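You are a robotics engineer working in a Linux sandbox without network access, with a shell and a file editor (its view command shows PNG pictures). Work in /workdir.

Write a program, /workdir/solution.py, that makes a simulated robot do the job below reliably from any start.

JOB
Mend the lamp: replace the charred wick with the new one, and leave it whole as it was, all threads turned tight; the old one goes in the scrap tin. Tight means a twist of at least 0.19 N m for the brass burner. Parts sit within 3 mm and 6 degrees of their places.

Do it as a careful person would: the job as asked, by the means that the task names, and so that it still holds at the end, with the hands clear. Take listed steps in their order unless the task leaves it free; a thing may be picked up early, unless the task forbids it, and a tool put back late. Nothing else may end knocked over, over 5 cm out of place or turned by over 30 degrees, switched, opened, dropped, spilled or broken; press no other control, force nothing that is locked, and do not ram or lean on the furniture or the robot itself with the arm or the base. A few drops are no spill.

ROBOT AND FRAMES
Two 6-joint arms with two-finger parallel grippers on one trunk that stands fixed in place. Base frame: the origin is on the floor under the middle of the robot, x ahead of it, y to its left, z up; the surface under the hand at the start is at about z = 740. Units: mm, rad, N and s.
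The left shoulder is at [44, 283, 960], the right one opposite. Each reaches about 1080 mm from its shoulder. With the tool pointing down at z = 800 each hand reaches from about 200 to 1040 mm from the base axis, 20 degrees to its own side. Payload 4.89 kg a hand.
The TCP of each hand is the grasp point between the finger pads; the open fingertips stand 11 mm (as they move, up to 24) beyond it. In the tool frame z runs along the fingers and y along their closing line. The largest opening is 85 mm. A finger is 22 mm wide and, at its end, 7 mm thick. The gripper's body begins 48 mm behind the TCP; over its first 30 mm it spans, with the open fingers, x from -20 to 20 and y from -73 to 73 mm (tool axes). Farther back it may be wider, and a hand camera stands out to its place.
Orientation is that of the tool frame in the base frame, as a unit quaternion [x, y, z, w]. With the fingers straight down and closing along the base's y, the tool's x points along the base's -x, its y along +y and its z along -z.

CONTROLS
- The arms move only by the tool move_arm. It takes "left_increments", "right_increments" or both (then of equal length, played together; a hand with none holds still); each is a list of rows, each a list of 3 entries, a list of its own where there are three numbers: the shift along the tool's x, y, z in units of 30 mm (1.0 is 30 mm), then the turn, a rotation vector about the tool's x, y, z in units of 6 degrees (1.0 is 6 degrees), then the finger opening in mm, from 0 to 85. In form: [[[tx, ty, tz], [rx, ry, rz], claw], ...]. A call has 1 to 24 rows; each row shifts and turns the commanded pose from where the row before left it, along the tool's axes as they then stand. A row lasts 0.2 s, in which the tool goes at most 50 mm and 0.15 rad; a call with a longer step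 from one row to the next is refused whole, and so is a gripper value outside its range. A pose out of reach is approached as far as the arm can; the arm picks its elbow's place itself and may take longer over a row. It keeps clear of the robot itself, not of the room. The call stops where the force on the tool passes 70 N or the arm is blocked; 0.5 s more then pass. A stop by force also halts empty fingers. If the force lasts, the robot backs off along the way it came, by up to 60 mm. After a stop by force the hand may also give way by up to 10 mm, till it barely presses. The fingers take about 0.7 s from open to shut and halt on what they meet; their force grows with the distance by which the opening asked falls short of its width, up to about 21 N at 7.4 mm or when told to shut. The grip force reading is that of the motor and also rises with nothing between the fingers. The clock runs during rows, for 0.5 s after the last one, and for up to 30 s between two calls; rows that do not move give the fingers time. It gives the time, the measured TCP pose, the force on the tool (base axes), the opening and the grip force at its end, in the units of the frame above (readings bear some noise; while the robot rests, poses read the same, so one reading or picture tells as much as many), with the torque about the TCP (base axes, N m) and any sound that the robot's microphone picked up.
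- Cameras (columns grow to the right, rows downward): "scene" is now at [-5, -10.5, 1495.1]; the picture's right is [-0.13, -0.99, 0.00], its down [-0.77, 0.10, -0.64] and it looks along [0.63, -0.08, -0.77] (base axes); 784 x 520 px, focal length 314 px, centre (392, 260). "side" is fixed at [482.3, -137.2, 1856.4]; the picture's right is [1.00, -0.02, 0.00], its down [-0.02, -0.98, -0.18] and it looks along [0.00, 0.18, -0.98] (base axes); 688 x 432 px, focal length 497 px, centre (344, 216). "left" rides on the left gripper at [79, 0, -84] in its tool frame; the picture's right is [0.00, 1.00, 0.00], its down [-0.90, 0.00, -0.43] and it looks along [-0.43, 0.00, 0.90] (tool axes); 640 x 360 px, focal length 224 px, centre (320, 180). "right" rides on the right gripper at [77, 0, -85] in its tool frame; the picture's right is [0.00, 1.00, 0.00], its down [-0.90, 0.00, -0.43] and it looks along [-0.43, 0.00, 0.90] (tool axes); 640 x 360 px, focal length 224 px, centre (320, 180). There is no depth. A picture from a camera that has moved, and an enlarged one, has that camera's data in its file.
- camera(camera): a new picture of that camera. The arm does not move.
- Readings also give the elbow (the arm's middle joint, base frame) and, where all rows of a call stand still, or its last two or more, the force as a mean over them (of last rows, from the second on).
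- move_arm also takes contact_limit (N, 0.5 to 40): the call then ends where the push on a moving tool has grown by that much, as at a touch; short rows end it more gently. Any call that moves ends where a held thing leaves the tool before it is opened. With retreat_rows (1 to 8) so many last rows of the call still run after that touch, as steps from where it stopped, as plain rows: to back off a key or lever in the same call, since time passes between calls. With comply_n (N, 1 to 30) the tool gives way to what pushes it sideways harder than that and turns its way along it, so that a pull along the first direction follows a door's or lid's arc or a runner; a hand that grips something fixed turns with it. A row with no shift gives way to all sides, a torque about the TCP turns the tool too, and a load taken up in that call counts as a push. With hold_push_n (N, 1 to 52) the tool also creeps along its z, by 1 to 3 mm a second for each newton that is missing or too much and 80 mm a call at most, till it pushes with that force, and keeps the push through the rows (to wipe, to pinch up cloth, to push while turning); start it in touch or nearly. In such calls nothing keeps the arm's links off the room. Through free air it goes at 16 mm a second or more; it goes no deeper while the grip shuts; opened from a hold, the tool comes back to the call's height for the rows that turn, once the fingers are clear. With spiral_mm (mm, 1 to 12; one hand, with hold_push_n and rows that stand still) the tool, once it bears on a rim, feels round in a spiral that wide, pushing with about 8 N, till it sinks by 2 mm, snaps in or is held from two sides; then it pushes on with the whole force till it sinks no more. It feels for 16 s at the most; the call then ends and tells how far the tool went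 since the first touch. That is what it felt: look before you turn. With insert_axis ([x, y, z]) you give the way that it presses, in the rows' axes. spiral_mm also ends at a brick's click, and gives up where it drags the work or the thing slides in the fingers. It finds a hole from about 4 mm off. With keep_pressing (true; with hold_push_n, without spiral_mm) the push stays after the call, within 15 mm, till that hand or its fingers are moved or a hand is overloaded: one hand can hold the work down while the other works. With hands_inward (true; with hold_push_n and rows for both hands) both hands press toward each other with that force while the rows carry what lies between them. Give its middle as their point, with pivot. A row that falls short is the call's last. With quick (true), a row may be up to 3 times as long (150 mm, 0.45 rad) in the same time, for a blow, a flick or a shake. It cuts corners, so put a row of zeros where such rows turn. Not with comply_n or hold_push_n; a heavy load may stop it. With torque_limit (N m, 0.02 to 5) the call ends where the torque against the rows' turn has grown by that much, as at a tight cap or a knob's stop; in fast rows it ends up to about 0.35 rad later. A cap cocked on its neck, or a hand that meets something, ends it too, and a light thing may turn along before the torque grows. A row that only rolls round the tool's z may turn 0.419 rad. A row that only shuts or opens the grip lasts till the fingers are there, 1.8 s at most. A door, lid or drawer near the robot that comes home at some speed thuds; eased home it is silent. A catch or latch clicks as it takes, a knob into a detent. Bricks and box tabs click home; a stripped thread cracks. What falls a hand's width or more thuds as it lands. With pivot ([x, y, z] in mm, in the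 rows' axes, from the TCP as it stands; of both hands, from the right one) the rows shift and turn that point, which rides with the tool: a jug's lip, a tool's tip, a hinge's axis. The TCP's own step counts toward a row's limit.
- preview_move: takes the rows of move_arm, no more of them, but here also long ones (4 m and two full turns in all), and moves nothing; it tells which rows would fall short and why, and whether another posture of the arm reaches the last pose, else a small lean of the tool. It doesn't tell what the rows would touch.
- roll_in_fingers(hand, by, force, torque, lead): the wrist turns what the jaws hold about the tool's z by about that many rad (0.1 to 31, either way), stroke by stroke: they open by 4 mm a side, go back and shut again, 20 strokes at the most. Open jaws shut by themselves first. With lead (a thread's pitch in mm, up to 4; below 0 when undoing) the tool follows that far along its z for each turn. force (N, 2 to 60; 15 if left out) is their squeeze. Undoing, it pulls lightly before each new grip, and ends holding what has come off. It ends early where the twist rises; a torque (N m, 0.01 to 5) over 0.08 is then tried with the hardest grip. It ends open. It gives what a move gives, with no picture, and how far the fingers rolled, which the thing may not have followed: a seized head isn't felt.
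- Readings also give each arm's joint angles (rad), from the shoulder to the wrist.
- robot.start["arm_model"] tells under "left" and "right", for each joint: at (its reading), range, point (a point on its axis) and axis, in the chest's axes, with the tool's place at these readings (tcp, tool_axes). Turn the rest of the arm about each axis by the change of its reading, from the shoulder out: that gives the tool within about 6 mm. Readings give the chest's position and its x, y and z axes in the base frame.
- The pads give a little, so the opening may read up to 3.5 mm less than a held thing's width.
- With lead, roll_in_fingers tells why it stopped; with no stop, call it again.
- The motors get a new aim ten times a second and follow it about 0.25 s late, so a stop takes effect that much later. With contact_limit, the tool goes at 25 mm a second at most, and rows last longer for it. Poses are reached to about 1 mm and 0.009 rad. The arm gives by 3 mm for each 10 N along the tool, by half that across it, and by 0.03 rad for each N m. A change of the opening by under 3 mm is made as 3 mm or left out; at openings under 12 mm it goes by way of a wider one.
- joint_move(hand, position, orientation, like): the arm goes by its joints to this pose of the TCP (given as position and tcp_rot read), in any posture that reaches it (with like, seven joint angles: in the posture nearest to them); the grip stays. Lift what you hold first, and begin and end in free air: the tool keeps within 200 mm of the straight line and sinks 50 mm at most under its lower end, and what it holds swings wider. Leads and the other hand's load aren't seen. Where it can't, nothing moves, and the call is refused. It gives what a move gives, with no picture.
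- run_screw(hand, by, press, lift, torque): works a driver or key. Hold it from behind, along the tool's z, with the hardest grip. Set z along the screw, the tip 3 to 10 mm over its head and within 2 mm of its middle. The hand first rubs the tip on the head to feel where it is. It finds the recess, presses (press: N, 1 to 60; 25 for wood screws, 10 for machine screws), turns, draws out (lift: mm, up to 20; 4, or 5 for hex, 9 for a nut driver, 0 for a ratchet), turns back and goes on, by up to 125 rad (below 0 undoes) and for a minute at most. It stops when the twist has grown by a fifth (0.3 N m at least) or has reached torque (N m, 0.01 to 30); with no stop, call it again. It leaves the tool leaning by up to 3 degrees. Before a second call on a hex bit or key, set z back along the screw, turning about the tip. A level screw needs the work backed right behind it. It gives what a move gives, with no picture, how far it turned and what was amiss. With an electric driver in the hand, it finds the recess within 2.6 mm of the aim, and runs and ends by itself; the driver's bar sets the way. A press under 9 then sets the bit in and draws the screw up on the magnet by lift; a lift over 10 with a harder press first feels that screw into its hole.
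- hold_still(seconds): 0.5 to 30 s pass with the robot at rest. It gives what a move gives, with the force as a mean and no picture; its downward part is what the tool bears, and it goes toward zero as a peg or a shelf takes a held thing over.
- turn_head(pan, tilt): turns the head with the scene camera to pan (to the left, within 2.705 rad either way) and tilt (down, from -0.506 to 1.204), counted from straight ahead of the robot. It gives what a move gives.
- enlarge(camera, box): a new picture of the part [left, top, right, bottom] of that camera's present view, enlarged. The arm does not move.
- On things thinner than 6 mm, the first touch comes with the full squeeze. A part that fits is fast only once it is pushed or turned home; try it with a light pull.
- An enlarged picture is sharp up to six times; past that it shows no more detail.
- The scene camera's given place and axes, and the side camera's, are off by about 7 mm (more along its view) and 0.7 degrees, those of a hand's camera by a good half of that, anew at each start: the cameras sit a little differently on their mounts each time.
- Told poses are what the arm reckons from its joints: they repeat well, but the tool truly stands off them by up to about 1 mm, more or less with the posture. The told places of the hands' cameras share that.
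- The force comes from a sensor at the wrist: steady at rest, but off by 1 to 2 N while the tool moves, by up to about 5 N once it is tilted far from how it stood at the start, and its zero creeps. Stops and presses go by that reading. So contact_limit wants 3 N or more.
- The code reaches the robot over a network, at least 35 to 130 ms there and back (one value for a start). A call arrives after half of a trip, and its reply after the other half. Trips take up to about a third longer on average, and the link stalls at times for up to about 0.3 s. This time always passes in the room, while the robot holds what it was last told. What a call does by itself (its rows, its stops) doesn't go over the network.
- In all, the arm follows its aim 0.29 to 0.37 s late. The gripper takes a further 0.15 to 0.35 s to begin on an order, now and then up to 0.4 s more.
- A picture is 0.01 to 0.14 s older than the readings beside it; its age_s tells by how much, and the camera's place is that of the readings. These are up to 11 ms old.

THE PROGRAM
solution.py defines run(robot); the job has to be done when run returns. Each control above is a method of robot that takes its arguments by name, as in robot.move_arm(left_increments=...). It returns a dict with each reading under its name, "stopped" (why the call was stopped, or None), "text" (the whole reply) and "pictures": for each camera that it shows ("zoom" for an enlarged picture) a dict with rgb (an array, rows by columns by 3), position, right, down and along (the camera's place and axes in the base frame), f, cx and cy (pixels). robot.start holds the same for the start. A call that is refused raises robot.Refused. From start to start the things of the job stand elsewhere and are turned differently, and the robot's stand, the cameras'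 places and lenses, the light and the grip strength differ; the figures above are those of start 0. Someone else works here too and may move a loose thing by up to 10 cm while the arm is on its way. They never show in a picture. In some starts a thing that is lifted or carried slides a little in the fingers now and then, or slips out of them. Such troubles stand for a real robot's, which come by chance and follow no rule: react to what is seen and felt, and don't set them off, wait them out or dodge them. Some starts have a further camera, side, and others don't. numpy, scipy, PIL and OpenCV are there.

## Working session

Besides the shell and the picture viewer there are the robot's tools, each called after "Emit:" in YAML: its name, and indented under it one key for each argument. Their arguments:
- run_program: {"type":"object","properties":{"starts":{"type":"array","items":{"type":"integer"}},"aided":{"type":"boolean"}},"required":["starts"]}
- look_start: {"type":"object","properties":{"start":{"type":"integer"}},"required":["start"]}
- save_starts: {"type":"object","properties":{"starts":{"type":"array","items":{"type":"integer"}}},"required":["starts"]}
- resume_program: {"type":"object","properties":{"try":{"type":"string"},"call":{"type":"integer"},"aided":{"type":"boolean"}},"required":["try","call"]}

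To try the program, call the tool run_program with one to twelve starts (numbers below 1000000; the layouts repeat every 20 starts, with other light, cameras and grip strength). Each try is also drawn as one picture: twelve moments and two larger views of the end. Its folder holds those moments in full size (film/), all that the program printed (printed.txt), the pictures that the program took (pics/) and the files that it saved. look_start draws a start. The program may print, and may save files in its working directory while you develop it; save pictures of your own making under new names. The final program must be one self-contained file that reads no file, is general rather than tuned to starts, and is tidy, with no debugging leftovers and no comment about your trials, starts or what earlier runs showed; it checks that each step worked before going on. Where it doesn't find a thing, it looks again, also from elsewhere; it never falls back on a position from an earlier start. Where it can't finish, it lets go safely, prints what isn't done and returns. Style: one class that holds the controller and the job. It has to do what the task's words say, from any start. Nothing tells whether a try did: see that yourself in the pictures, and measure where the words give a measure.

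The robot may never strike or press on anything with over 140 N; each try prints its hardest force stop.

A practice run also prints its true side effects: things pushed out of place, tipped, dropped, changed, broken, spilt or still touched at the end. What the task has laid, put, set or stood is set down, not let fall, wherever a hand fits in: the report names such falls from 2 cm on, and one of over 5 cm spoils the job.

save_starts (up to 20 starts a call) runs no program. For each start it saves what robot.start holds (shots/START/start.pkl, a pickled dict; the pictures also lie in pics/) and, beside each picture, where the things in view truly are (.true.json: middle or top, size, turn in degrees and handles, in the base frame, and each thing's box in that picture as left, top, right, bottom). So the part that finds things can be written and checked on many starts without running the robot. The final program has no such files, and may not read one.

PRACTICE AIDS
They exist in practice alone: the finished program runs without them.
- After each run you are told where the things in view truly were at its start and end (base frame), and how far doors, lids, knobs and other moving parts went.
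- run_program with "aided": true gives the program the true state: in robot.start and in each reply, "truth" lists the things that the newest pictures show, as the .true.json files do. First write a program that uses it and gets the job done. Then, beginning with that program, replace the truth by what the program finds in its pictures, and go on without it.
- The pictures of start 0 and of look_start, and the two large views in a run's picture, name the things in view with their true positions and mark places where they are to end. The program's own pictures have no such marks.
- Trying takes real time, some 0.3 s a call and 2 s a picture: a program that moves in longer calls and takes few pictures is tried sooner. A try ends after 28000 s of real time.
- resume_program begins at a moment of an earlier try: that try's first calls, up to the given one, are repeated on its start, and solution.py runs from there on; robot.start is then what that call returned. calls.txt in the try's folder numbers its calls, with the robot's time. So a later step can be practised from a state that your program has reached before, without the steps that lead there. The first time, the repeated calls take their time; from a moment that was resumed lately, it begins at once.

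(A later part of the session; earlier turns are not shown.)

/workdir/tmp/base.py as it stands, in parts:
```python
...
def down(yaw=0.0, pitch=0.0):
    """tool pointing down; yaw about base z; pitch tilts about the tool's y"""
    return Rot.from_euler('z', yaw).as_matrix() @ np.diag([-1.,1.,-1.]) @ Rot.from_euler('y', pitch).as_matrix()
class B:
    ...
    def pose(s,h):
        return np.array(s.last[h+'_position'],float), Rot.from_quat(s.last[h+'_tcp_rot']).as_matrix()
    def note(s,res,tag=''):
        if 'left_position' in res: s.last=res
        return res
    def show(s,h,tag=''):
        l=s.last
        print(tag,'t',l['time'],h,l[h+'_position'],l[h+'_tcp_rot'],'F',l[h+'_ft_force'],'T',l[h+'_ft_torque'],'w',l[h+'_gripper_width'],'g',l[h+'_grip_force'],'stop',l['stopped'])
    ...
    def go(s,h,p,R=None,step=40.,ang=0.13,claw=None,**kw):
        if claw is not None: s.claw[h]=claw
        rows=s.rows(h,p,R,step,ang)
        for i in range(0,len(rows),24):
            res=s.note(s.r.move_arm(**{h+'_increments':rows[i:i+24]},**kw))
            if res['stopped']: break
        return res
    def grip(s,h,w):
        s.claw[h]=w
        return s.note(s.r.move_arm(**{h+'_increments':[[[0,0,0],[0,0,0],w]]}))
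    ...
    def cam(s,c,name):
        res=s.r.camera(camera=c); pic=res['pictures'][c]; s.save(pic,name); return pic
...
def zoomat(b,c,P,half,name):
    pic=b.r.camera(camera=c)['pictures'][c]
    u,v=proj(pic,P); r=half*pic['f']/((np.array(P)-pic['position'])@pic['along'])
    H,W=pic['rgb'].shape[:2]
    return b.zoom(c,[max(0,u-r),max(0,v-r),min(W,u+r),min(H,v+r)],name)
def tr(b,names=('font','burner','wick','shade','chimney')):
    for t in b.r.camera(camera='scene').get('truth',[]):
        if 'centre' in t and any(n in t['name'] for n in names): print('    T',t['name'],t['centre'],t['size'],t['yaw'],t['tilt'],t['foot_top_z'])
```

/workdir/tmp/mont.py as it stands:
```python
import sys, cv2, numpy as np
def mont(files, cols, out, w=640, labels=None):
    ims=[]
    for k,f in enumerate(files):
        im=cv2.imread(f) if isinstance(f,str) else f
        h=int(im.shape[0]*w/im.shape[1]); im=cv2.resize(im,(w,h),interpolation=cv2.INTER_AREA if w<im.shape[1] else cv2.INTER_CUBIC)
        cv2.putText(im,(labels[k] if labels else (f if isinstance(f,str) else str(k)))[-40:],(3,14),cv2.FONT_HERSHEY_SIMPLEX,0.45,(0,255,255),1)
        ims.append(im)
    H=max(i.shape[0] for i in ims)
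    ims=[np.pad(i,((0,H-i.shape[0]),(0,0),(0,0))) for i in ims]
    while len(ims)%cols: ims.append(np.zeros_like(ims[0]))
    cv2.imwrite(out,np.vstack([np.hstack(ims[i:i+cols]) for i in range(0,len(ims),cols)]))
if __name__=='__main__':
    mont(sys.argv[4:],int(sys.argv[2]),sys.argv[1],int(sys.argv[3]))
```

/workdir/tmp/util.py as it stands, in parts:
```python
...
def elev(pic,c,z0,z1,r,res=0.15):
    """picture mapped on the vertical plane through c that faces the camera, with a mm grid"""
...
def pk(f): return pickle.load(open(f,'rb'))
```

View /workdir/tmp/a.png

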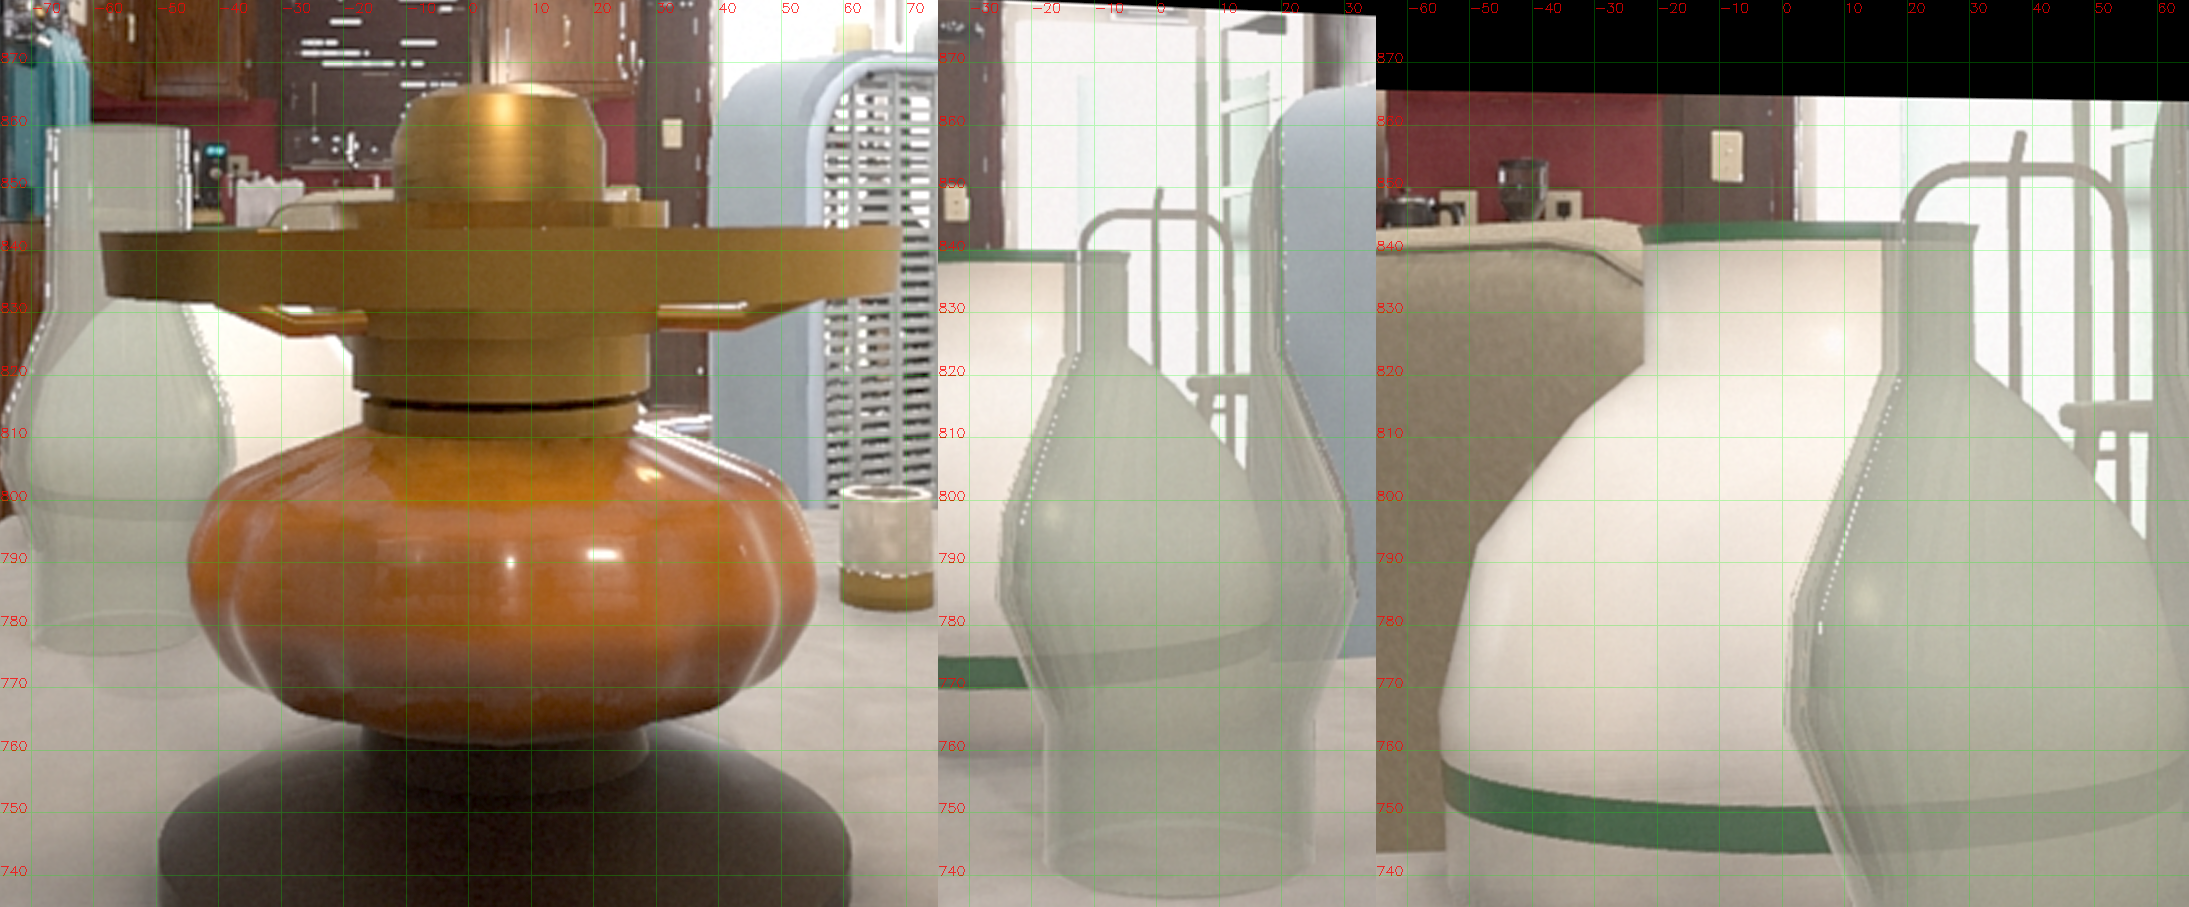

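```bash
cd /workdir && cat tmp/base.py > solution.py; cat >> solution.py <<'EOF'
def run(robot):
    b=B(robot); h='left'
    L=np.array([576.,54.]); S=np.array([480.,340.]); C=np.array([480.,200.])
    b.go(h,[*L,900],down(-1.0),claw=66); b.go(h,[*L,856],down(-1.0),step=10,contact_limit=6); b.show(h,'at')
    b.go(h,[*L,856],down(-1.0)); b.show(h,'at')
    b.grip(h,0); b.show(h,'grip')
    zoomat(b,'scene',[*L,850],80,'grip')
    tr(b,('font','burner'))
    for k in [0.03]*8+[0.1]*3+[0.4]*5:
        n=int(np.ceil(k/0.1))
        b.note(robot.move_arm(left_increments=[[[0,0,0],[0,0,-np.degrees(k/n)/6],0]]*n)); b.show(h,'turn %.2f'%k)
        tr(b,('font','burner'))
    b.grip(h,66)
    res=b.note(robot.roll_in_fingers(hand=h,by=-3.0,force=20,lead=-3)); print(res['text']); tr(b,('font','burner'))
EOF
```

```text
(no output)
```

Emit:
resume_program:
  try: "003_start6"
  call: 53
  aided: true

```text
start 6: the program ran to its end; ended at 113 s after 42 calls; force stops 0; side effects: none; picture: runs/005_start6/film.png
truly, at the start (base frame, mm): oil lamp font middle [576.0, 54.0, 797.0], turned -112.0 degrees; wick middle [685.0, 230.0, 755.0], turned -82.0 degrees; glass chimney middle [576.0, 54.0, 896.0], turned -112.0 degrees; milk glass shade middle [576.0, 54.0, 890.0], turned -112.0 degrees; brass burner middle [576.0, 54.0, 842.0], turned -112.0 degrees; scrap tin top [550.0, -133.0, 744.0], turned -39.0 degrees; scrap tin middle [550.0, -133.0, 751.0], turned -39.0 degrees
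truly, at the end (base frame, mm): oil lamp font middle [577.0, 54.0, 797.0], turned -111.0 degrees; wick middle [685.0, 230.0, 755.0], turned -82.0 degrees; glass chimney middle [480.0, 201.0, 805.0], turned -113.0 degrees; milk glass shade middle [479.0, 341.0, 792.0], turned -112.0 degrees; brass burner middle [577.0, 54.0, 844.0], turned -155.0 degrees; charred wick middle [577.0, 54.0, 842.0], turned -111.0 degrees; scrap tin top [550.0, -133.0, 744.0], turned -39.0 degrees; scrap tin middle [550.0, -133.0, 751.0], turned -39.0 degrees; lamp leaflet middle [874.0, 159.0, 873.0], turned -90.0 degrees; brass stem middle [495.0, -580.0, 762.0], turned -90.0 degrees; scrolled arm middle [633.0, -607.0, 781.0], turned 0.0 degrees; ruby bead middle [495.0, -647.0, 754.0], turned -90.0 degrees; scrolled arm middle [633.0, -649.0, 781.0], turned 0.0 degrees; tree leaflet middle [876.0, -269.0, 873.0], turned 90.0 degrees
.6, 53.0, 856.4] [0.031, 1.0, -0.001, 0.001] F [-2.2, -3.0, 0.5] T [0.09, -0.01, -0.05] w 54.9 g 42.7 stop None
    T oil lamp font [577.0, 54.0, 797.0] [112.0, 112.0, 115.0] -111.0 0 [740.0, 855.0]
    T brass burner [577.0, 54.0, 843.0] [131.0, 131.0, 49.0] -59.0 0 [818.0, 867.0]
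turn 0.40 t 75.6 left [575.7, 52.8, 856.5] [-0.167, 0.986, -0.001, 0.0] F [-2.8, -2.2, 2.9] T [0.03, 0.01, -0.05] w 54.9 g 42.7 stop None
    T oil lamp font [577.0, 54.0, 797.0] [112.0, 112.0, 115.0] -111.0 0 [740.0, 855.0]
    T brass burner [577.0, 54.0, 843.0] [131.0, 131.0, 49.0] -36.0 0 [818.0, 867.0]
turn 0.40 t 77.1 left [575.8, 52.5, 856.6] [-0.36, 0.933, -0.001, 0.0] F [-2.6, -2.3, 3.1] T [0.06, 0.03, -0.04] w 54.9 g 43.0 stop None
    T oil lamp font [577.0, 54.0, 797.0] [112.0, 112.0, 115.0] -111.0 0 [740.0, 855.0]
    T brass burner [577.0, 54.0, 843.0] [131.0, 131.0, 49.0] -13.0 0 [819.0, 868.0]
turn 0.40 t 78.7 left [576.0, 52.4, 856.7] [-0.537, 0.843, -0.001, 0.0] F [0.4, -4.4, 2.0] T [0.04, 0.1, -0.05] w 54.9 g 42.3 stop None
    T oil lamp font [577.0, 54.0, 797.0] [112.0, 112.0, 115.0] -111.0 0 [740.0, 855.0]
    T brass burner [577.0, 54.0, 843.0] [131.0, 131.0, 49.0] 10.0 0 [819.0, 868.0]
turn 0.40 t 80.2 left [576.2, 52.4, 856.8] [-0.694, 0.72, -0.002, -0.001] F [0.1, -4.9, 2.1] T [0.1, 0.07, -0.04] w 54.9 g 42.9 stop None
    T oil lamp font [577.0, 54.0, 797.0] [112.0, 112.0, 115.0] -111.0 0 [740.0, 855.0]
    T brass burner [577.0, 54.0, 843.0] [131.0, 131.0, 49.0] 33.0 0 [819.0, 868.0]
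time: 112.5
left_position: [576.3, 52.9, 858.6]
left_tcp_rot: [-0.64, 0.768, -0.003, 0.0]
left_ft_force: [-0.3, -0.6, 0.4]
left_mean force: [-0.27, -0.42, 0.38]
left_ft_torque: [0.08, -0.03, 0.0]
left_gripper_width: 68.9
left_grip_force: 0.1
left_joint angles: [0.405, 0.497, 0.0, 1.712, 2.215, 1.569, 1.794]
left_elbow: [244.0, 334.0, 1333.0]
right_position: [450.1, -399.8, 1100.2]
right_tcp_rot: [-0.001, 1.0, 0.0, 0.0]
right_ft_force: [0.4, 0.2, 0.7]
right_mean force: [0.37, 0.32, 0.56]
right_ft_torque: [-0.02, 0.07, 0.0]
right_gripper_width: 85.3
right_grip_force: 0.1
right_joint angles: [-0.298, -0.297, 0.0, 1.929, 1.632, 1.571, -0.3]
right_elbow: [-57.0, -377.0, 1366.0]
chest position: [0.1, 0.0, 960.0]
chest axes: [[1.0, 0.0, 0.0], [0.0, 1.0, 0.0], [0.0, 0.0, 1.0]]
fingers rolled: -3.002
strokes: 3
    T oil lamp font [577.0, 54.0, 797.0] [112.0, 112.0, 115.0] -111.0 0 [740.0, 855.0]
    T brass burner [577.0, 54.0, 844.0] [131.0, 131.0, 49.0] -155.0 0 [820.0, 869.0]
```

```bash
cd /workdir/runs/005_start6 && cut -c1-200 printed.txt | grep -v "^right_\|^chest" | sed 's/\[112.0, 112.0, 115.0\]//; s/\[131.0, 131.0, 49.0\]//; s/oil lamp //; s/brass //' | awk '/^    T/{printf " |%s",substr($0,6);next}{printf "\n%s",$0}'
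```

```text
at t 58.8 left [575.8, 53.8, 855.9] [0.477, 0.879, -0.001, 0.001] F [-0.2, -0.3, 0.4] T [0.05, -0.02, 0.0] w 66.0 g 0.0 stop None
at t 59.7 left [575.8, 53.8, 856.0] [0.481, 0.877, -0.001, 0.001] F [-0.2, -0.4, 0.7] T [0.06, -0.01, -0.01] w 66.0 g 0.1 stop None
grip t 61.8 left [575.5, 53.6, 856.1] [0.481, 0.877, -0.002, 0.001] F [-2.4, -2.6, 0.5] T [0.08, -0.04, 0.0] w 54.9 g 42.7 stop None | font [576.0, 54.0, 797.0]  -112.0 0 [740.0, 855.0] | burner [576.0, 54.0, 842.0]  -112.0 0 [818.0, 867.0]
turn 0.03 t 62.9 left [575.8, 53.3, 856.1] [0.473, 0.881, -0.001, 0.0] F [-2.2, -2.2, 1.3] T [0.03, 0.02, -0.35] w 54.9 g 42.3 stop None | font [576.0, 54.0, 797.0]  -112.0 0 [740.0, 855.0] | burner [576.0, 54.0, 842.0]  -111.0 0 [818.0, 867.0]
turn 0.03 t 63.9 left [575.8, 53.3, 856.1] [0.459, 0.888, -0.001, 0.0] F [-0.3, -0.3, 0.4] T [0.03, -0.03, -0.35] w 54.9 g 42.7 stop None | font [577.0, 54.0, 797.0]  -112.0 0 [740.0, 855.0] | burner [577.0, 54.0, 843.0]  -110.0 0 [818.0, 867.0]
turn 0.03 t 64.8 left [575.8, 53.3, 856.1] [0.446, 0.895, -0.001, 0.0] F [0.0, -0.1, 0.5] T [0.02, 0.01, -0.35] w 54.9 g 42.3 stop None | font [577.0, 54.0, 797.0]  -112.0 0 [740.0, 855.0] | burner [577.0, 54.0, 843.0]  -108.0 0 [818.0, 867.0]
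turn 0.03 t 65.8 left [575.8, 53.3, 856.1] [0.431, 0.902, -0.001, 0.0] F [0.0, 0.0, 0.5] T [0.02, 0.01, -0.35] w 54.9 g 42.5 stop None | font [577.0, 54.0, 797.0]  -112.0 0 [740.0, 855.0] | burner [577.0, 54.0, 843.0]  -106.0 0 [818.0, 867.0]
turn 0.03 t 66.8 left [575.9, 53.3, 856.1] [0.419, 0.908, -0.001, 0.0] F [-2.1, -2.3, 0.8] T [0.09, -0.05, -0.33] w 54.9 g 42.4 stop None | font [577.0, 54.0, 797.0]  -112.0 0 [740.0, 855.0] | burner [577.0, 54.0, 843.0]  -105.0 0 [818.0, 867.0]
turn 0.03 t 67.7 left [575.9, 53.3, 856.1] [0.404, 0.915, -0.001, 0.0] F [-0.1, -0.4, 0.6] T [0.05, 0.03, -0.3] w 54.9 g 42.6 stop None | font [577.0, 54.0, 797.0]  -112.0 0 [740.0, 855.0] | burner [577.0, 54.0, 843.0]  -103.0 0 [818.0, 867.0]
turn 0.03 t 68.7 left [575.8, 53.3, 856.2] [0.392, 0.92, -0.001, 0.001] F [-0.1, -0.2, 0.4] T [0.03, 0.0, -0.29] w 54.9 g 42.5 stop None | font [577.0, 54.0, 797.0]  -112.0 0 [740.0, 855.0] | burner [577.0, 54.0, 843.0]  -101.0 0 [818.0, 867.0]
turn 0.03 t 69.6 left [575.8, 53.3, 856.2] [0.375, 0.927, -0.001, 0.0] F [-0.4, -0.8, 0.3] T [0.07, 0.0, -0.25] w 54.9 g 42.7 stop None | font [577.0, 54.0, 797.0]  -112.0 0 [740.0, 855.0] | burner [577.0, 54.0, 843.0]  -99.0 0 [818.0, 867.0]
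turn 0.10 t 70.6 left [575.8, 53.3, 856.2] [0.33, 0.944, -0.001, 0.0] F [-2.2, -2.7, 0.5] T [0.08, -0.01, -0.18] w 54.9 g 42.8 stop None | font [577.0, 54.0, 797.0]  -112.0 0 [740.0, 855.0] | burner [577.0, 54.0, 843.0]  -93.0 0 [818.0, 867.0]
turn 0.10 t 71.5 left [575.7, 53.3, 856.2] [0.281, 0.96, -0.001, 0.0] F [-2.7, -3.0, 0.3] T [0.1, -0.06, -0.11] w 54.9 g 42.6 stop None | font [577.0, 54.0, 797.0]  -112.0 0 [740.0, 855.0] | burner [577.0, 54.0, 843.0]  -88.0 0 [818.0, 867.0]
turn 0.10 t 72.5 left [575.7, 53.3, 856.3] [0.232, 0.973, -0.001, 0.001] F [-2.3, -2.7, 0.6] T [0.04, 0.0, -0.04] w 54.9 g 42.7 stop None | font [577.0, 54.0, 797.0]  -111.0 0 [740.0, 855.0] | burner [577.0, 54.0, 843.0]  -82.0 0 [818.0, 867.0]
turn 0.40 t 74.0 left [575.6, 53.0, 856.4] [0.031, 1.0, -0.001, 0.001] F [-2.2, -3.0, 0.5] T [0.09, -0.01, -0.05] w 54.9 g 42.7 stop None | font [577.0, 54.0, 797.0]  -111.0 0 [740.0, 855.0] | burner [577.0, 54.0, 843.0]  -59.0 0 [818.0, 867.0]
turn 0.40 t 75.6 left [575.7, 52.8, 856.5] [-0.167, 0.986, -0.001, 0.0] F [-2.8, -2.2, 2.9] T [0.03, 0.01, -0.05] w 54.9 g 42.7 stop None | font [577.0, 54.0, 797.0]  -111.0 0 [740.0, 855.0] | burner [577.0, 54.0, 843.0]  -36.0 0 [818.0, 867.0]
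turn 0.40 t 77.1 left [575.8, 52.5, 856.6] [-0.36, 0.933, -0.001, 0.0] F [-2.6, -2.3, 3.1] T [0.06, 0.03, -0.04] w 54.9 g 43.0 stop None | font [577.0, 54.0, 797.0]  -111.0 0 [740.0, 855.0] | burner [577.0, 54.0, 843.0]  -13.0 0 [819.0, 868.0]
turn 0.40 t 78.7 left [576.0, 52.4, 856.7] [-0.537, 0.843, -0.001, 0.0] F [0.4, -4.4, 2.0] T [0.04, 0.1, -0.05] w 54.9 g 42.3 stop None | font [577.0, 54.0, 797.0]  -111.0 0 [740.0, 855.0] | burner [577.0, 54.0, 843.0]  10.0 0 [819.0, 868.0]
turn 0.40 t 80.2 left [576.2, 52.4, 856.8] [-0.694, 0.72, -0.002, -0.001] F [0.1, -4.9, 2.1] T [0.1, 0.07, -0.04] w 54.9 g 42.9 stop None | font [577.0, 54.0, 797.0]  -111.0 0 [740.0, 855.0] | burner [577.0, 54.0, 843.0]  33.0 0 [819.0, 868.0]
time: 112.5
left_position: [576.3, 52.9, 858.6]
left_tcp_rot: [-0.64, 0.768, -0.003, 0.0]
left_ft_force: [-0.3, -0.6, 0.4]
left_mean force: [-0.27, -0.42, 0.38]
left_ft_torque: [0.08, -0.03, 0.0]
left_gripper_width: 68.9
left_grip_force: 0.1
left_joint angles: [0.405, 0.497, 0.0, 1.712, 2.215, 1.569, 1.794]
left_elbow: [244.0, 334.0, 1333.0]
fingers rolled: -3.002
strokes: 3 | font [577.0, 54.0, 797.0]  -111.0 0 [740.0, 855.0] | burner [577.0, 54.0, 844.0]  -155.0 0 [820.0, 869.0]
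```

```bash
cd /workdir && tail -3 runs/005_start6/calls.txt; cat > tmp/pr.sh <<'EOF'
#!/bin/bash
d=$(ls -d /workdir/runs/* | tail -1); [ -n "$1" ] && d=$(ls -d /workdir/runs/$1*)
cut -c1-220 $d/printed.txt | grep -v "^right_\|^chest\|elbow\|joint" | sed 's/\[112.0, 112.0, 115.0\]//; s/\[131.0, 131.0, 49.0\]//; s/\[26.0, 26.0, 30.0\]//;s/oil lamp //; s/brass //; s/\.0\([],]\)/\1/g; s/stop None//' | awk '/^    T/{printf " |%s",substr($0,6);next}{printf "\n%s",$0}'
EOF
chmod +x tmp/pr.sh
cat tmp/base.py > solution.py; cat >> solution.py <<'EOF'
def run(robot):
    b=B(robot); h='left'; b.claw[h]=66
    L=np.array([576.,54.])
    z=858.6
    for s in range(3):
        b.go(h,[576.3,53.3,z],down(-1.5),claw=66); b.go(h,[576.3,53.3,z],down(-1.5)); b.grip(h,0); b.show(h,'grip')
        for k in range(6):
            b.note(robot.move_arm(left_increments=[[[0,0,-(0.25/6.283*3)/30],[0,0,-np.degrees(0.25)/6],0]]*2))
            l=b.last; print(s,k,l['left_position'],l['left_ft_force'],l['left_ft_torque']); tr(b,('burner',))
        z=b.last['left_position'][2]
        p,R=b.pose(h)
        b.go(h,p+[0,0,3],R,step=1,contact_limit=5); b.show(h,'pull'); tr(b,('burner','font'))
        if not b.last['stopped']: break
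        b.go(h,p,R)
        b.grip(h,66)
EOF
```

```text
93 82.0 s move_arm
94 112.5 s roll_in_fingers
95 112.5 s camera
```

Emit:
resume_program:
  try: "005_start6"
  call: 95
  aided: true

```text
start 6: the program ran to its end; ended at 167 s after 55 calls; force stops 0; side effects: ol burner is still touched; picture: runs/006_start6/film.png
truly, at the start (base frame, mm): oil lamp font middle [576.0, 54.0, 797.0], turned -112.0 degrees; wick middle [685.0, 230.0, 755.0], turned -82.0 degrees; glass chimney middle [576.0, 54.0, 896.0], turned -112.0 degrees; milk glass shade middle [576.0, 54.0, 890.0], turned -112.0 degrees; brass burner middle [576.0, 54.0, 842.0], turned -112.0 degrees; scrap tin top [550.0, -133.0, 744.0], turned -39.0 degrees; scrap tin middle [550.0, -133.0, 751.0], turned -39.0 degrees
truly, at the end (base frame, mm): oil lamp font middle [577.0, 54.0, 797.0], turned -111.0 degrees; wick middle [685.0, 230.0, 755.0], turned -82.0 degrees; glass chimney middle [480.0, 201.0, 805.0], turned -113.0 degrees; milk glass shade middle [479.0, 341.0, 792.0], turned -112.0 degrees; brass burner middle [577.0, 54.0, 850.0], turned 1.0 degrees; charred wick middle [577.0, 54.0, 842.0], turned -111.0 degrees; scrap tin top [550.0, -133.0, 744.0], turned -39.0 degrees; scrap tin middle [550.0, -133.0, 751.0], turned -39.0 degrees; lamp leaflet middle [874.0, 159.0, 873.0], turned -90.0 degrees; brass stem middle [495.0, -580.0, 762.0], turned -90.0 degrees; scrolled arm middle [633.0, -607.0, 781.0], turned 0.0 degrees; ruby bead middle [495.0, -647.0, 754.0], turned -90.0 degrees; scrolled arm middle [633.0, -649.0, 781.0], turned 0.0 degrees; tree leaflet middle [876.0, -269.0, 873.0], turned 90.0 degrees
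53.2, 859.8] [-0.4, -1.0, 0.6] [0.1, 0.01, -0.05]
    T brass burner [577.0, 54.0, 846.0] [131.0, 131.0, 49.0] 74.0 0 [821.0, 870.0]
1 2 [575.6, 53.0, 860.0] [-2.3, -3.2, 1.0] [0.1, -0.03, -0.06]
    T brass burner [577.0, 54.0, 846.0] [131.0, 131.0, 49.0] 103.0 0 [821.0, 870.0]
1 3 [575.7, 52.7, 860.2] [-1.6, -3.2, 0.5] [0.04, 0.06, -0.06]
    T brass burner [577.0, 54.0, 846.0] [131.0, 131.0, 49.0] 132.0 0 [821.0, 870.0]
1 4 [576.0, 52.7, 860.3] [1.3, -5.2, 0.3] [0.05, 0.16, -0.05]
    T brass burner [577.0, 54.0, 846.0] [131.0, 131.0, 49.0] 161.0 0 [821.0, 871.0]
1 5 [576.2, 52.8, 860.6] [2.3, -2.9, -0.1] [0.05, 0.01, -0.06]
    T brass burner [577.0, 54.0, 846.0] [131.0, 131.0, 49.0] -170.0 0 [822.0, 871.0]
pull t 148.3 left [576.3, 52.9, 860.7] [-0.684, 0.729, 0.001, -0.001] F [0.2, -1.2, 0.4] T [0.07, -0.01, 0.03] w 53.6 g 41.2 stop stopped in row 3 (left hand): the force on the tool changed by as much as was asked; the commanded pose now lies on the row's line, as far along as the tool got
    T oil lamp font [577.0, 54.0, 797.0] [112.0, 112.0, 115.0] -111.0 0 [740.0, 855.0]
    T brass burner [577.0, 54.0, 846.0] [131.0, 131.0, 49.0] -170.0 0 [822.0, 871.0]
grip t 158.9 left [576.2, 53.2, 860.1] [0.681, 0.732, 0.0, 0.001] F [-0.5, -0.6, 0.3] T [0.09, -0.04, -0.01] w 54.9 g 41.7 stop None
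2 0 [576.1, 53.1, 860.3] [-0.3, -0.4, 0.4] [0.04, 0.0, -0.06]
    T brass burner [577.0, 54.0, 846.0] [131.0, 131.0, 49.0] -142.0 0 [822.0, 871.0]
2 1 [576.2, 53.3, 860.4] [-0.2, -0.6, 0.4] [0.06, 0.0, -0.05]
    T brass burner [577.0, 54.0, 846.0] [131.0, 131.0, 49.0] -114.0 0 [822.0, 871.0]
2 2 [576.3, 53.2, 860.4] [-0.1, -0.3, 0.6] [0.1, 0.03, -0.02]
    T brass burner [577.0, 54.0, 846.0] [131.0, 131.0, 49.0] -85.0 0 [822.0, 871.0]
2 3 [576.3, 53.2, 860.4] [-0.5, 0.0, 0.3] [0.01, -0.08, -0.02]
    T brass burner [577.0, 54.0, 846.0] [131.0, 131.0, 49.0] -56.0 0 [822.0, 871.0]
2 4 [576.3, 53.2, 860.4] [-0.3, -0.4, 0.5] [0.05, -0.05, -0.01]
    T brass burner [577.0, 54.0, 847.0] [131.0, 131.0, 49.0] -28.0 0 [822.0, 871.0]
2 5 [576.4, 53.3, 860.7] [-0.2, -0.4, 0.0] [0.05, -0.01, 0.0]
    T brass burner [577.0, 54.0, 847.0] [131.0, 131.0, 49.0] 1.0 0 [822.0, 871.0]
pull t 167.1 left [576.4, 53.2, 864.2] [-0.68, 0.733, 0.0, -0.001] F [-0.2, -0.6, -1.0] T [0.08, -0.02, -0.02] w 54.9 g 42.6 stop None
    T oil lamp font [577.0, 54.0, 797.0] [112.0, 112.0, 115.0] -111.0 0 [740.0, 855.0]
    T brass burner [577.0, 54.0, 850.0] [131.0, 131.0, 49.0] 1.0 0 [826.0, 875.0]
```

```bash
/workdir/tmp/pr.sh
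```

```text
grip t 120.7 left [576.3, 53, 858.8] [0.679, 0.734, 0.001, 0] F [-0.3, -0.5, -0.3] T [0.07, -0.04, 0] w 54.1 g 42.9 
0 0 [576.3, 53, 858.9] [-0.1, -0.2, 0.8] [0.03, -0.01, -0.05] | burner [577, 54, 844]  -127.0 0 [820, 869]
0 1 [576.2, 52.9, 859.1] [-0.3, -0.5, 0.7] [0.07, -0.03, -0.05] | burner [577, 54, 845]  -98.0 0 [820, 869]
0 2 [576.2, 52.9, 859.3] [-0.4, -0.7, 0] [0.1, -0.04, -0.05] | burner [577, 54, 845]  -70.0 0 [820, 869]
0 3 [576.2, 52.9, 859.4] [-0.1, -0.5, 0.7] [0.07, 0.01, -0.05] | burner [577, 54, 845]  -41.0 0 [820, 869]
0 4 [576.2, 52.8, 859.6] [-0.2, -0.4, 0.5] [0.04, -0.02, -0.05] | burner [577, 54, 845]  -12.0 0 [821, 870]
0 5 [576.4, 52.9, 859.6] [-0.5, -0.6, 0.1] [0.09, -0.08, -0.05] | burner [577, 54, 845]  16.0 0 [821, 870]
pull t 129.1 left [576.4, 52.9, 859.6] [-0.683, 0.731, 0.001, 0.001] F [-0.5, -0.3, -1.5] T [0.07, -0.01, -0.03] w 54.1 g 42.2 stop stopped in row 3 (left hand): the force on the tool changed by as much as was asked; the | font [577, 54, 797]  -111.0 0 [740, 855] | burner [577, 54, 845]  16.0 0 [821, 870]
grip t 139.7 left [576.1, 53.6, 859.4] [0.682, 0.731, 0.002, 0] F [0, -0.4, -0.1] T [0.05, 0.01, -0.01] w 53.6 g 42.4 
1 0 [575.8, 53.5, 859.6] [-0.6, -0.8, 0.4] [0.11, -0.04, -0.04] | burner [577, 54, 845]  45.0 0 [821, 870]
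1 1 [575.6, 53.2, 859.8] [-0.4, -1, 0.6] [0.1, 0.01, -0.05] | burner [577, 54, 846]  74.0 0 [821, 870]
1 2 [575.6, 53, 860] [-2.3, -3.2, 1] [0.1, -0.03, -0.06] | burner [577, 54, 846]  103.0 0 [821, 870]
1 3 [575.7, 52.7, 860.2] [-1.6, -3.2, 0.5] [0.04, 0.06, -0.06] | burner [577, 54, 846]  132.0 0 [821, 870]
1 4 [576, 52.7, 860.3] [1.3, -5.2, 0.3] [0.05, 0.16, -0.05] | burner [577, 54, 846]  161.0 0 [821, 871]
1 5 [576.2, 52.8, 860.6] [2.3, -2.9, -0.1] [0.05, 0.01, -0.06] | burner [577, 54, 846]  -170.0 0 [822, 871]
pull t 148.3 left [576.3, 52.9, 860.7] [-0.684, 0.729, 0.001, -0.001] F [0.2, -1.2, 0.4] T [0.07, -0.01, 0.03] w 53.6 g 41.2 stop stopped in row 3 (left hand): the force on the tool changed by as much as was asked; the c | font [577, 54, 797]  -111.0 0 [740, 855] | burner [577, 54, 846]  -170.0 0 [822, 871]
grip t 158.9 left [576.2, 53.2, 860.1] [0.681, 0.732, 0, 0.001] F [-0.5, -0.6, 0.3] T [0.09, -0.04, -0.01] w 54.9 g 41.7 
2 0 [576.1, 53.1, 860.3] [-0.3, -0.4, 0.4] [0.04, 0, -0.06] | burner [577, 54, 846]  -142.0 0 [822, 871]
2 1 [576.2, 53.3, 860.4] [-0.2, -0.6, 0.4] [0.06, 0, -0.05] | burner [577, 54, 846]  -114.0 0 [822, 871]
2 2 [576.3, 53.2, 860.4] [-0.1, -0.3, 0.6] [0.1, 0.03, -0.02] | burner [577, 54, 846]  -85.0 0 [822, 871]
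2 3 [576.3, 53.2, 860.4] [-0.5, 0, 0.3] [0.01, -0.08, -0.02] | burner [577, 54, 846]  -56.0 0 [822, 871]
2 4 [576.3, 53.2, 860.4] [-0.3, -0.4, 0.5] [0.05, -0.05, -0.01] | burner [577, 54, 847]  -28.0 0 [822, 871]
2 5 [576.4, 53.3, 860.7] [-0.2, -0.4, 0] [0.05, -0.01, 0] | burner [577, 54, 847]  1.0 0 [822, 871]
pull t 167.1 left [576.4, 53.2, 864.2] [-0.68, 0.733, 0, -0.001] F [-0.2, -0.6, -1] T [0.08, -0.02, -0.02] w 54.9 g 42.6  | font [577, 54, 797]  -111.0 0 [740, 855] | burner [577, 54, 850]  1.0 0 [826, 875]
```

```bash
cd /workdir && cat tmp/base.py > solution.py; cat >> solution.py <<'EOF'
def camto(b,h,c,R):
    return np.array(c)-R@np.array([78,0,-84.5])
def run(robot):
    b=B(robot); h='left'; b.claw[h]=0
    L=np.array([576.6,53.6]); P=np.array([640.,350.])
    p,R=b.pose(h)
    b.go(h,[p[0],p[1],920],R,step=5,contact_limit=5); b.show(h,'lift'); print(robot.hold_still(seconds=1)['left_mean force'])
    b.cam(h,'burner_held')
    b.go(h,[*P,920],down()); b.go(h,[*P,790],down()); b.go(h,[*P,770],down(),step=2,contact_limit=4); b.show(h,'touch'); tr(b,('burner',))
    b.grip(h,66); b.go(h,[*P,950],down(),claw=66); b.cam(h,'burner_table')
    b.go(h,[*L,950],down(),claw=85); b.cam(h,'old'); zoomat(b,h,[*L,845],30,'old_z')
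    zoomat(b,'scene',[*L,835],50,'old_s')
    R=down(np.pi/2,-1.126)
    b.go('right',[576,-250,1050],R)
    b.go('right',camto(b,'right',[576,-200,845],R),R,contact_limit=8)
    zoomat(b,'right',[*L,835],35,'side_old')
    b.go(h,[*L,890],down(),claw=45); b.go(h,[*L,866],down(),step=5,contact_limit=5); b.show(h,'at')
    b.cam(h,'old_at')
    b.grip(h,0); b.show(h,'grip'); zoomat(b,'right',[*L,845],35,'side_grip')
    for z in (868,871,875,880,890,900):
        b.go(h,[*L,z],down(),step=2); b.show(h,'pull'); tr(b,('charred',))
    b.go(h,[*L,930],down())
    zoomat(b,'right',[*L,845],35,'side_tube'); b.cam(h,'old_held'); zoomat(b,h,[*L,845],30,'tube_z'); zoomat(b,'scene',[*L,835],50,'tube_s')
EOF
```

```text
(no output)
```

Emit:
resume_program:
  try: "006_start6"
  call: 150
  aided: true

```text
start 6: the program ran to its end; ended at 213 s after 46 calls; force stops 0; side effects: ol wick old is still touched; picture: runs/007_start6/film.png
truly, at the start (base frame, mm): oil lamp font middle [576.0, 54.0, 797.0], turned -112.0 degrees; wick middle [685.0, 230.0, 755.0], turned -82.0 degrees; glass chimney middle [576.0, 54.0, 896.0], turned -112.0 degrees; milk glass shade middle [576.0, 54.0, 890.0], turned -112.0 degrees; brass burner middle [576.0, 54.0, 842.0], turned -112.0 degrees; scrap tin top [550.0, -133.0, 744.0], turned -39.0 degrees; scrap tin middle [550.0, -133.0, 751.0], turned -39.0 degrees
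truly, at the end (base frame, mm): oil lamp font middle [577.0, 54.0, 797.0], turned -111.0 degrees; wick middle [685.0, 230.0, 755.0], turned -82.0 degrees; glass chimney middle [480.0, 201.0, 805.0], turned -113.0 degrees; milk glass shade middle [479.0, 341.0, 792.0], turned -112.0 degrees; brass burner middle [640.0, 351.0, 764.0], turned -85.0 degrees; charred wick middle [577.0, 54.0, 906.0], turned -112.0 degrees; scrap tin top [550.0, -133.0, 744.0], turned -39.0 degrees; scrap tin middle [550.0, -133.0, 751.0], turned -39.0 degrees; lamp leaflet middle [874.0, 159.0, 873.0], turned -90.0 degrees; tree leaflet middle [876.0, -269.0, 873.0], turned 90.0 degrees
lift t 170.2 left [576.4, 53.3, 919.5] [-0.68, 0.733, 0.0, -0.001] F [-0.3, -0.4, -1.3] T [0.06, -0.03, -0.02] w 54.9 g 42.4 stop None
[-0.3, -0.51, -1.31]
touch t 178.6 left [639.8, 350.1, 778.4] [0.0, 1.0, -0.001, 0.0] F [-0.2, -0.4, 1.0] T [0.09, -0.03, -0.01] w 54.9 g 42.2 stop stopped in row 8 (left hand): the force on the tool changed by as much as was asked; the commanded pose now lies on the row's line, as far along as the tool got
    T brass burner [640.0, 351.0, 765.0] [131.0, 131.0, 49.0] -85.0 0 [740.0, 789.0]
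at t 201.0 left [576.7, 53.7, 865.7] [0.0, 1.0, -0.003, 0.0] F [-0.3, -0.5, 0.7] T [0.07, -0.02, 0.0] w 44.7 g 0.1 stop None
grip t 203.2 left [576.6, 53.7, 865.5] [0.0, 1.0, -0.003, 0.0] F [-0.2, -0.5, 0.3] T [0.07, -0.01, -0.01] w 23.7 g 43.0 stop None
pull t 204.4 left [576.8, 53.3, 867.4] [0.0, 1.0, 0.004, 0.0] F [-0.2, -1.0, 0.4] T [-0.01, -0.07, -0.02] w 23.7 g 42.7 stop None
    T charred wick [577.0, 54.0, 844.0] [26.0, 26.0, 30.0] -112.0 1 [829.0, 859.0]
pull t 205.6 left [576.8, 53.4, 871.4] [0.0, 1.0, -0.003, 0.0] F [-0.3, -0.2, -0.1] T [0.03, -0.03, -0.02] w 23.7 g 42.7 stop None
    T charred wick [577.0, 54.0, 848.0] [26.0, 26.0, 30.0] -112.0 0 [833.0, 863.0]
pull t 206.7 left [576.6, 53.6, 875.0] [0.0, 1.0, -0.003, 0.0] F [0.0, -0.2, -0.1] T [0.03, 0.01, -0.02] w 23.7 g 42.7 stop None
    T charred wick [577.0, 54.0, 852.0] [26.0, 26.0, 30.0] -112.0 0 [837.0, 867.0]
pull t 208.1 left [576.6, 53.4, 879.8] [0.0, 1.0, 0.003, 0.001] F [1.6, -2.5, -1.2] T [0.0, -0.04, -0.02] w 23.7 g 42.7 stop None
    T charred wick [577.0, 54.0, 856.0] [26.0, 26.0, 30.0] -112.0 1 [841.0, 871.0]
pull t 210.2 left [576.7, 53.6, 890.3] [0.0, 1.0, 0.0, -0.002] F [0.0, -0.2, -0.3] T [-0.01, -0.01, -0.02] w 23.7 g 43.2 stop None
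    T charred wick [577.0, 54.0, 867.0] [26.0, 26.0, 30.0] -112.0 0 [852.0, 882.0]
pull t 211.9 left [576.4, 53.6, 900.1] [0.0, 1.0, 0.002, -0.001] F [-0.1, -0.1, -0.3] T [0.02, 0.0, -0.02] w 23.7 g 43.0 stop None
    T charred wick [576.0, 55.0, 877.0] [26.0, 26.0, 30.0] -112.0 1 [862.0, 892.0]
```

```bash
/workdir/tmp/pr.sh; cd /workdir/tmp; cat > t1.py <<'EOF'
from util import *
d='../runs/007_start6/'
a=elev(pk(d+'side_old.pkl'),(577,54),800,875,35,0.12)
b=elev(pk(d+'side_grip.pkl'),(577,54),800,875,35,0.12)
c=elev(pk(d+'side_tube.pkl'),(577,54),800,875,35,0.12)
cv2.imwrite('a.png',np.hstack([a,b,c]))
mont([d+n+'.png' for n in 'burner_held burner_table old old_z old_s old_at old_held tube_z tube_s'.split()],3,'b.png',600)
EOF
python3 t1.py
```

```text
lift t 170.2 left [576.4, 53.3, 919.5] [-0.68, 0.733, 0, -0.001] F [-0.3, -0.4, -1.3] T [0.06, -0.03, -0.02] w 54.9 g 42.4 
[-0.3, -0.51, -1.31]
touch t 178.6 left [639.8, 350.1, 778.4] [0, 1, -0.001, 0] F [-0.2, -0.4, 1] T [0.09, -0.03, -0.01] w 54.9 g 42.2 stop stopped in row 8 (left hand): the force on the tool changed by as much as was asked; the comm | burner [640, 351, 765]  -85.0 0 [740, 789]
at t 201.0 left [576.7, 53.7, 865.7] [0, 1, -0.003, 0] F [-0.3, -0.5, 0.7] T [0.07, -0.02, 0] w 44.7 g 0.1 
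grip t 203.2 left [576.6, 53.7, 865.5] [0, 1, -0.003, 0] F [-0.2, -0.5, 0.3] T [0.07, -0.01, -0.01] w 23.7 g 43.0 
pull t 204.4 left [576.8, 53.3, 867.4] [0, 1, 0.004, 0] F [-0.2, -1, 0.4] T [-0.01, -0.07, -0.02] w 23.7 g 42.7  | charred wick [577, 54, 844]  -112.0 1 [829, 859]
pull t 205.6 left [576.8, 53.4, 871.4] [0, 1, -0.003, 0] F [-0.3, -0.2, -0.1] T [0.03, -0.03, -0.02] w 23.7 g 42.7  | charred wick [577, 54, 848]  -112.0 0 [833, 863]
pull t 206.7 left [576.6, 53.6, 875] [0, 1, -0.003, 0] F [0, -0.2, -0.1] T [0.03, 0.01, -0.02] w 23.7 g 42.7  | charred wick [577, 54, 852]  -112.0 0 [837, 867]
pull t 208.1 left [576.6, 53.4, 879.8] [0, 1, 0.003, 0.001] F [1.6, -2.5, -1.2] T [0, -0.04, -0.02] w 23.7 g 42.7  | charred wick [577, 54, 856]  -112.0 1 [841, 871]
pull t 210.2 left [576.7, 53.6, 890.3] [0, 1, 0, -0.002] F [0, -0.2, -0.3] T [-0.01, -0.01, -0.02] w 23.7 g 43.2  | charred wick [577, 54, 867]  -112.0 0 [852, 882]
pull t 211.9 left [576.4, 53.6, 900.1] [0, 1, 0.002, -0.001] F [-0.1, -0.1, -0.3] T [0.02, 0, -0.02] w 23.7 g 43.0  | charred wick [576, 55, 877]  -112.0 1 [862, 892]
```

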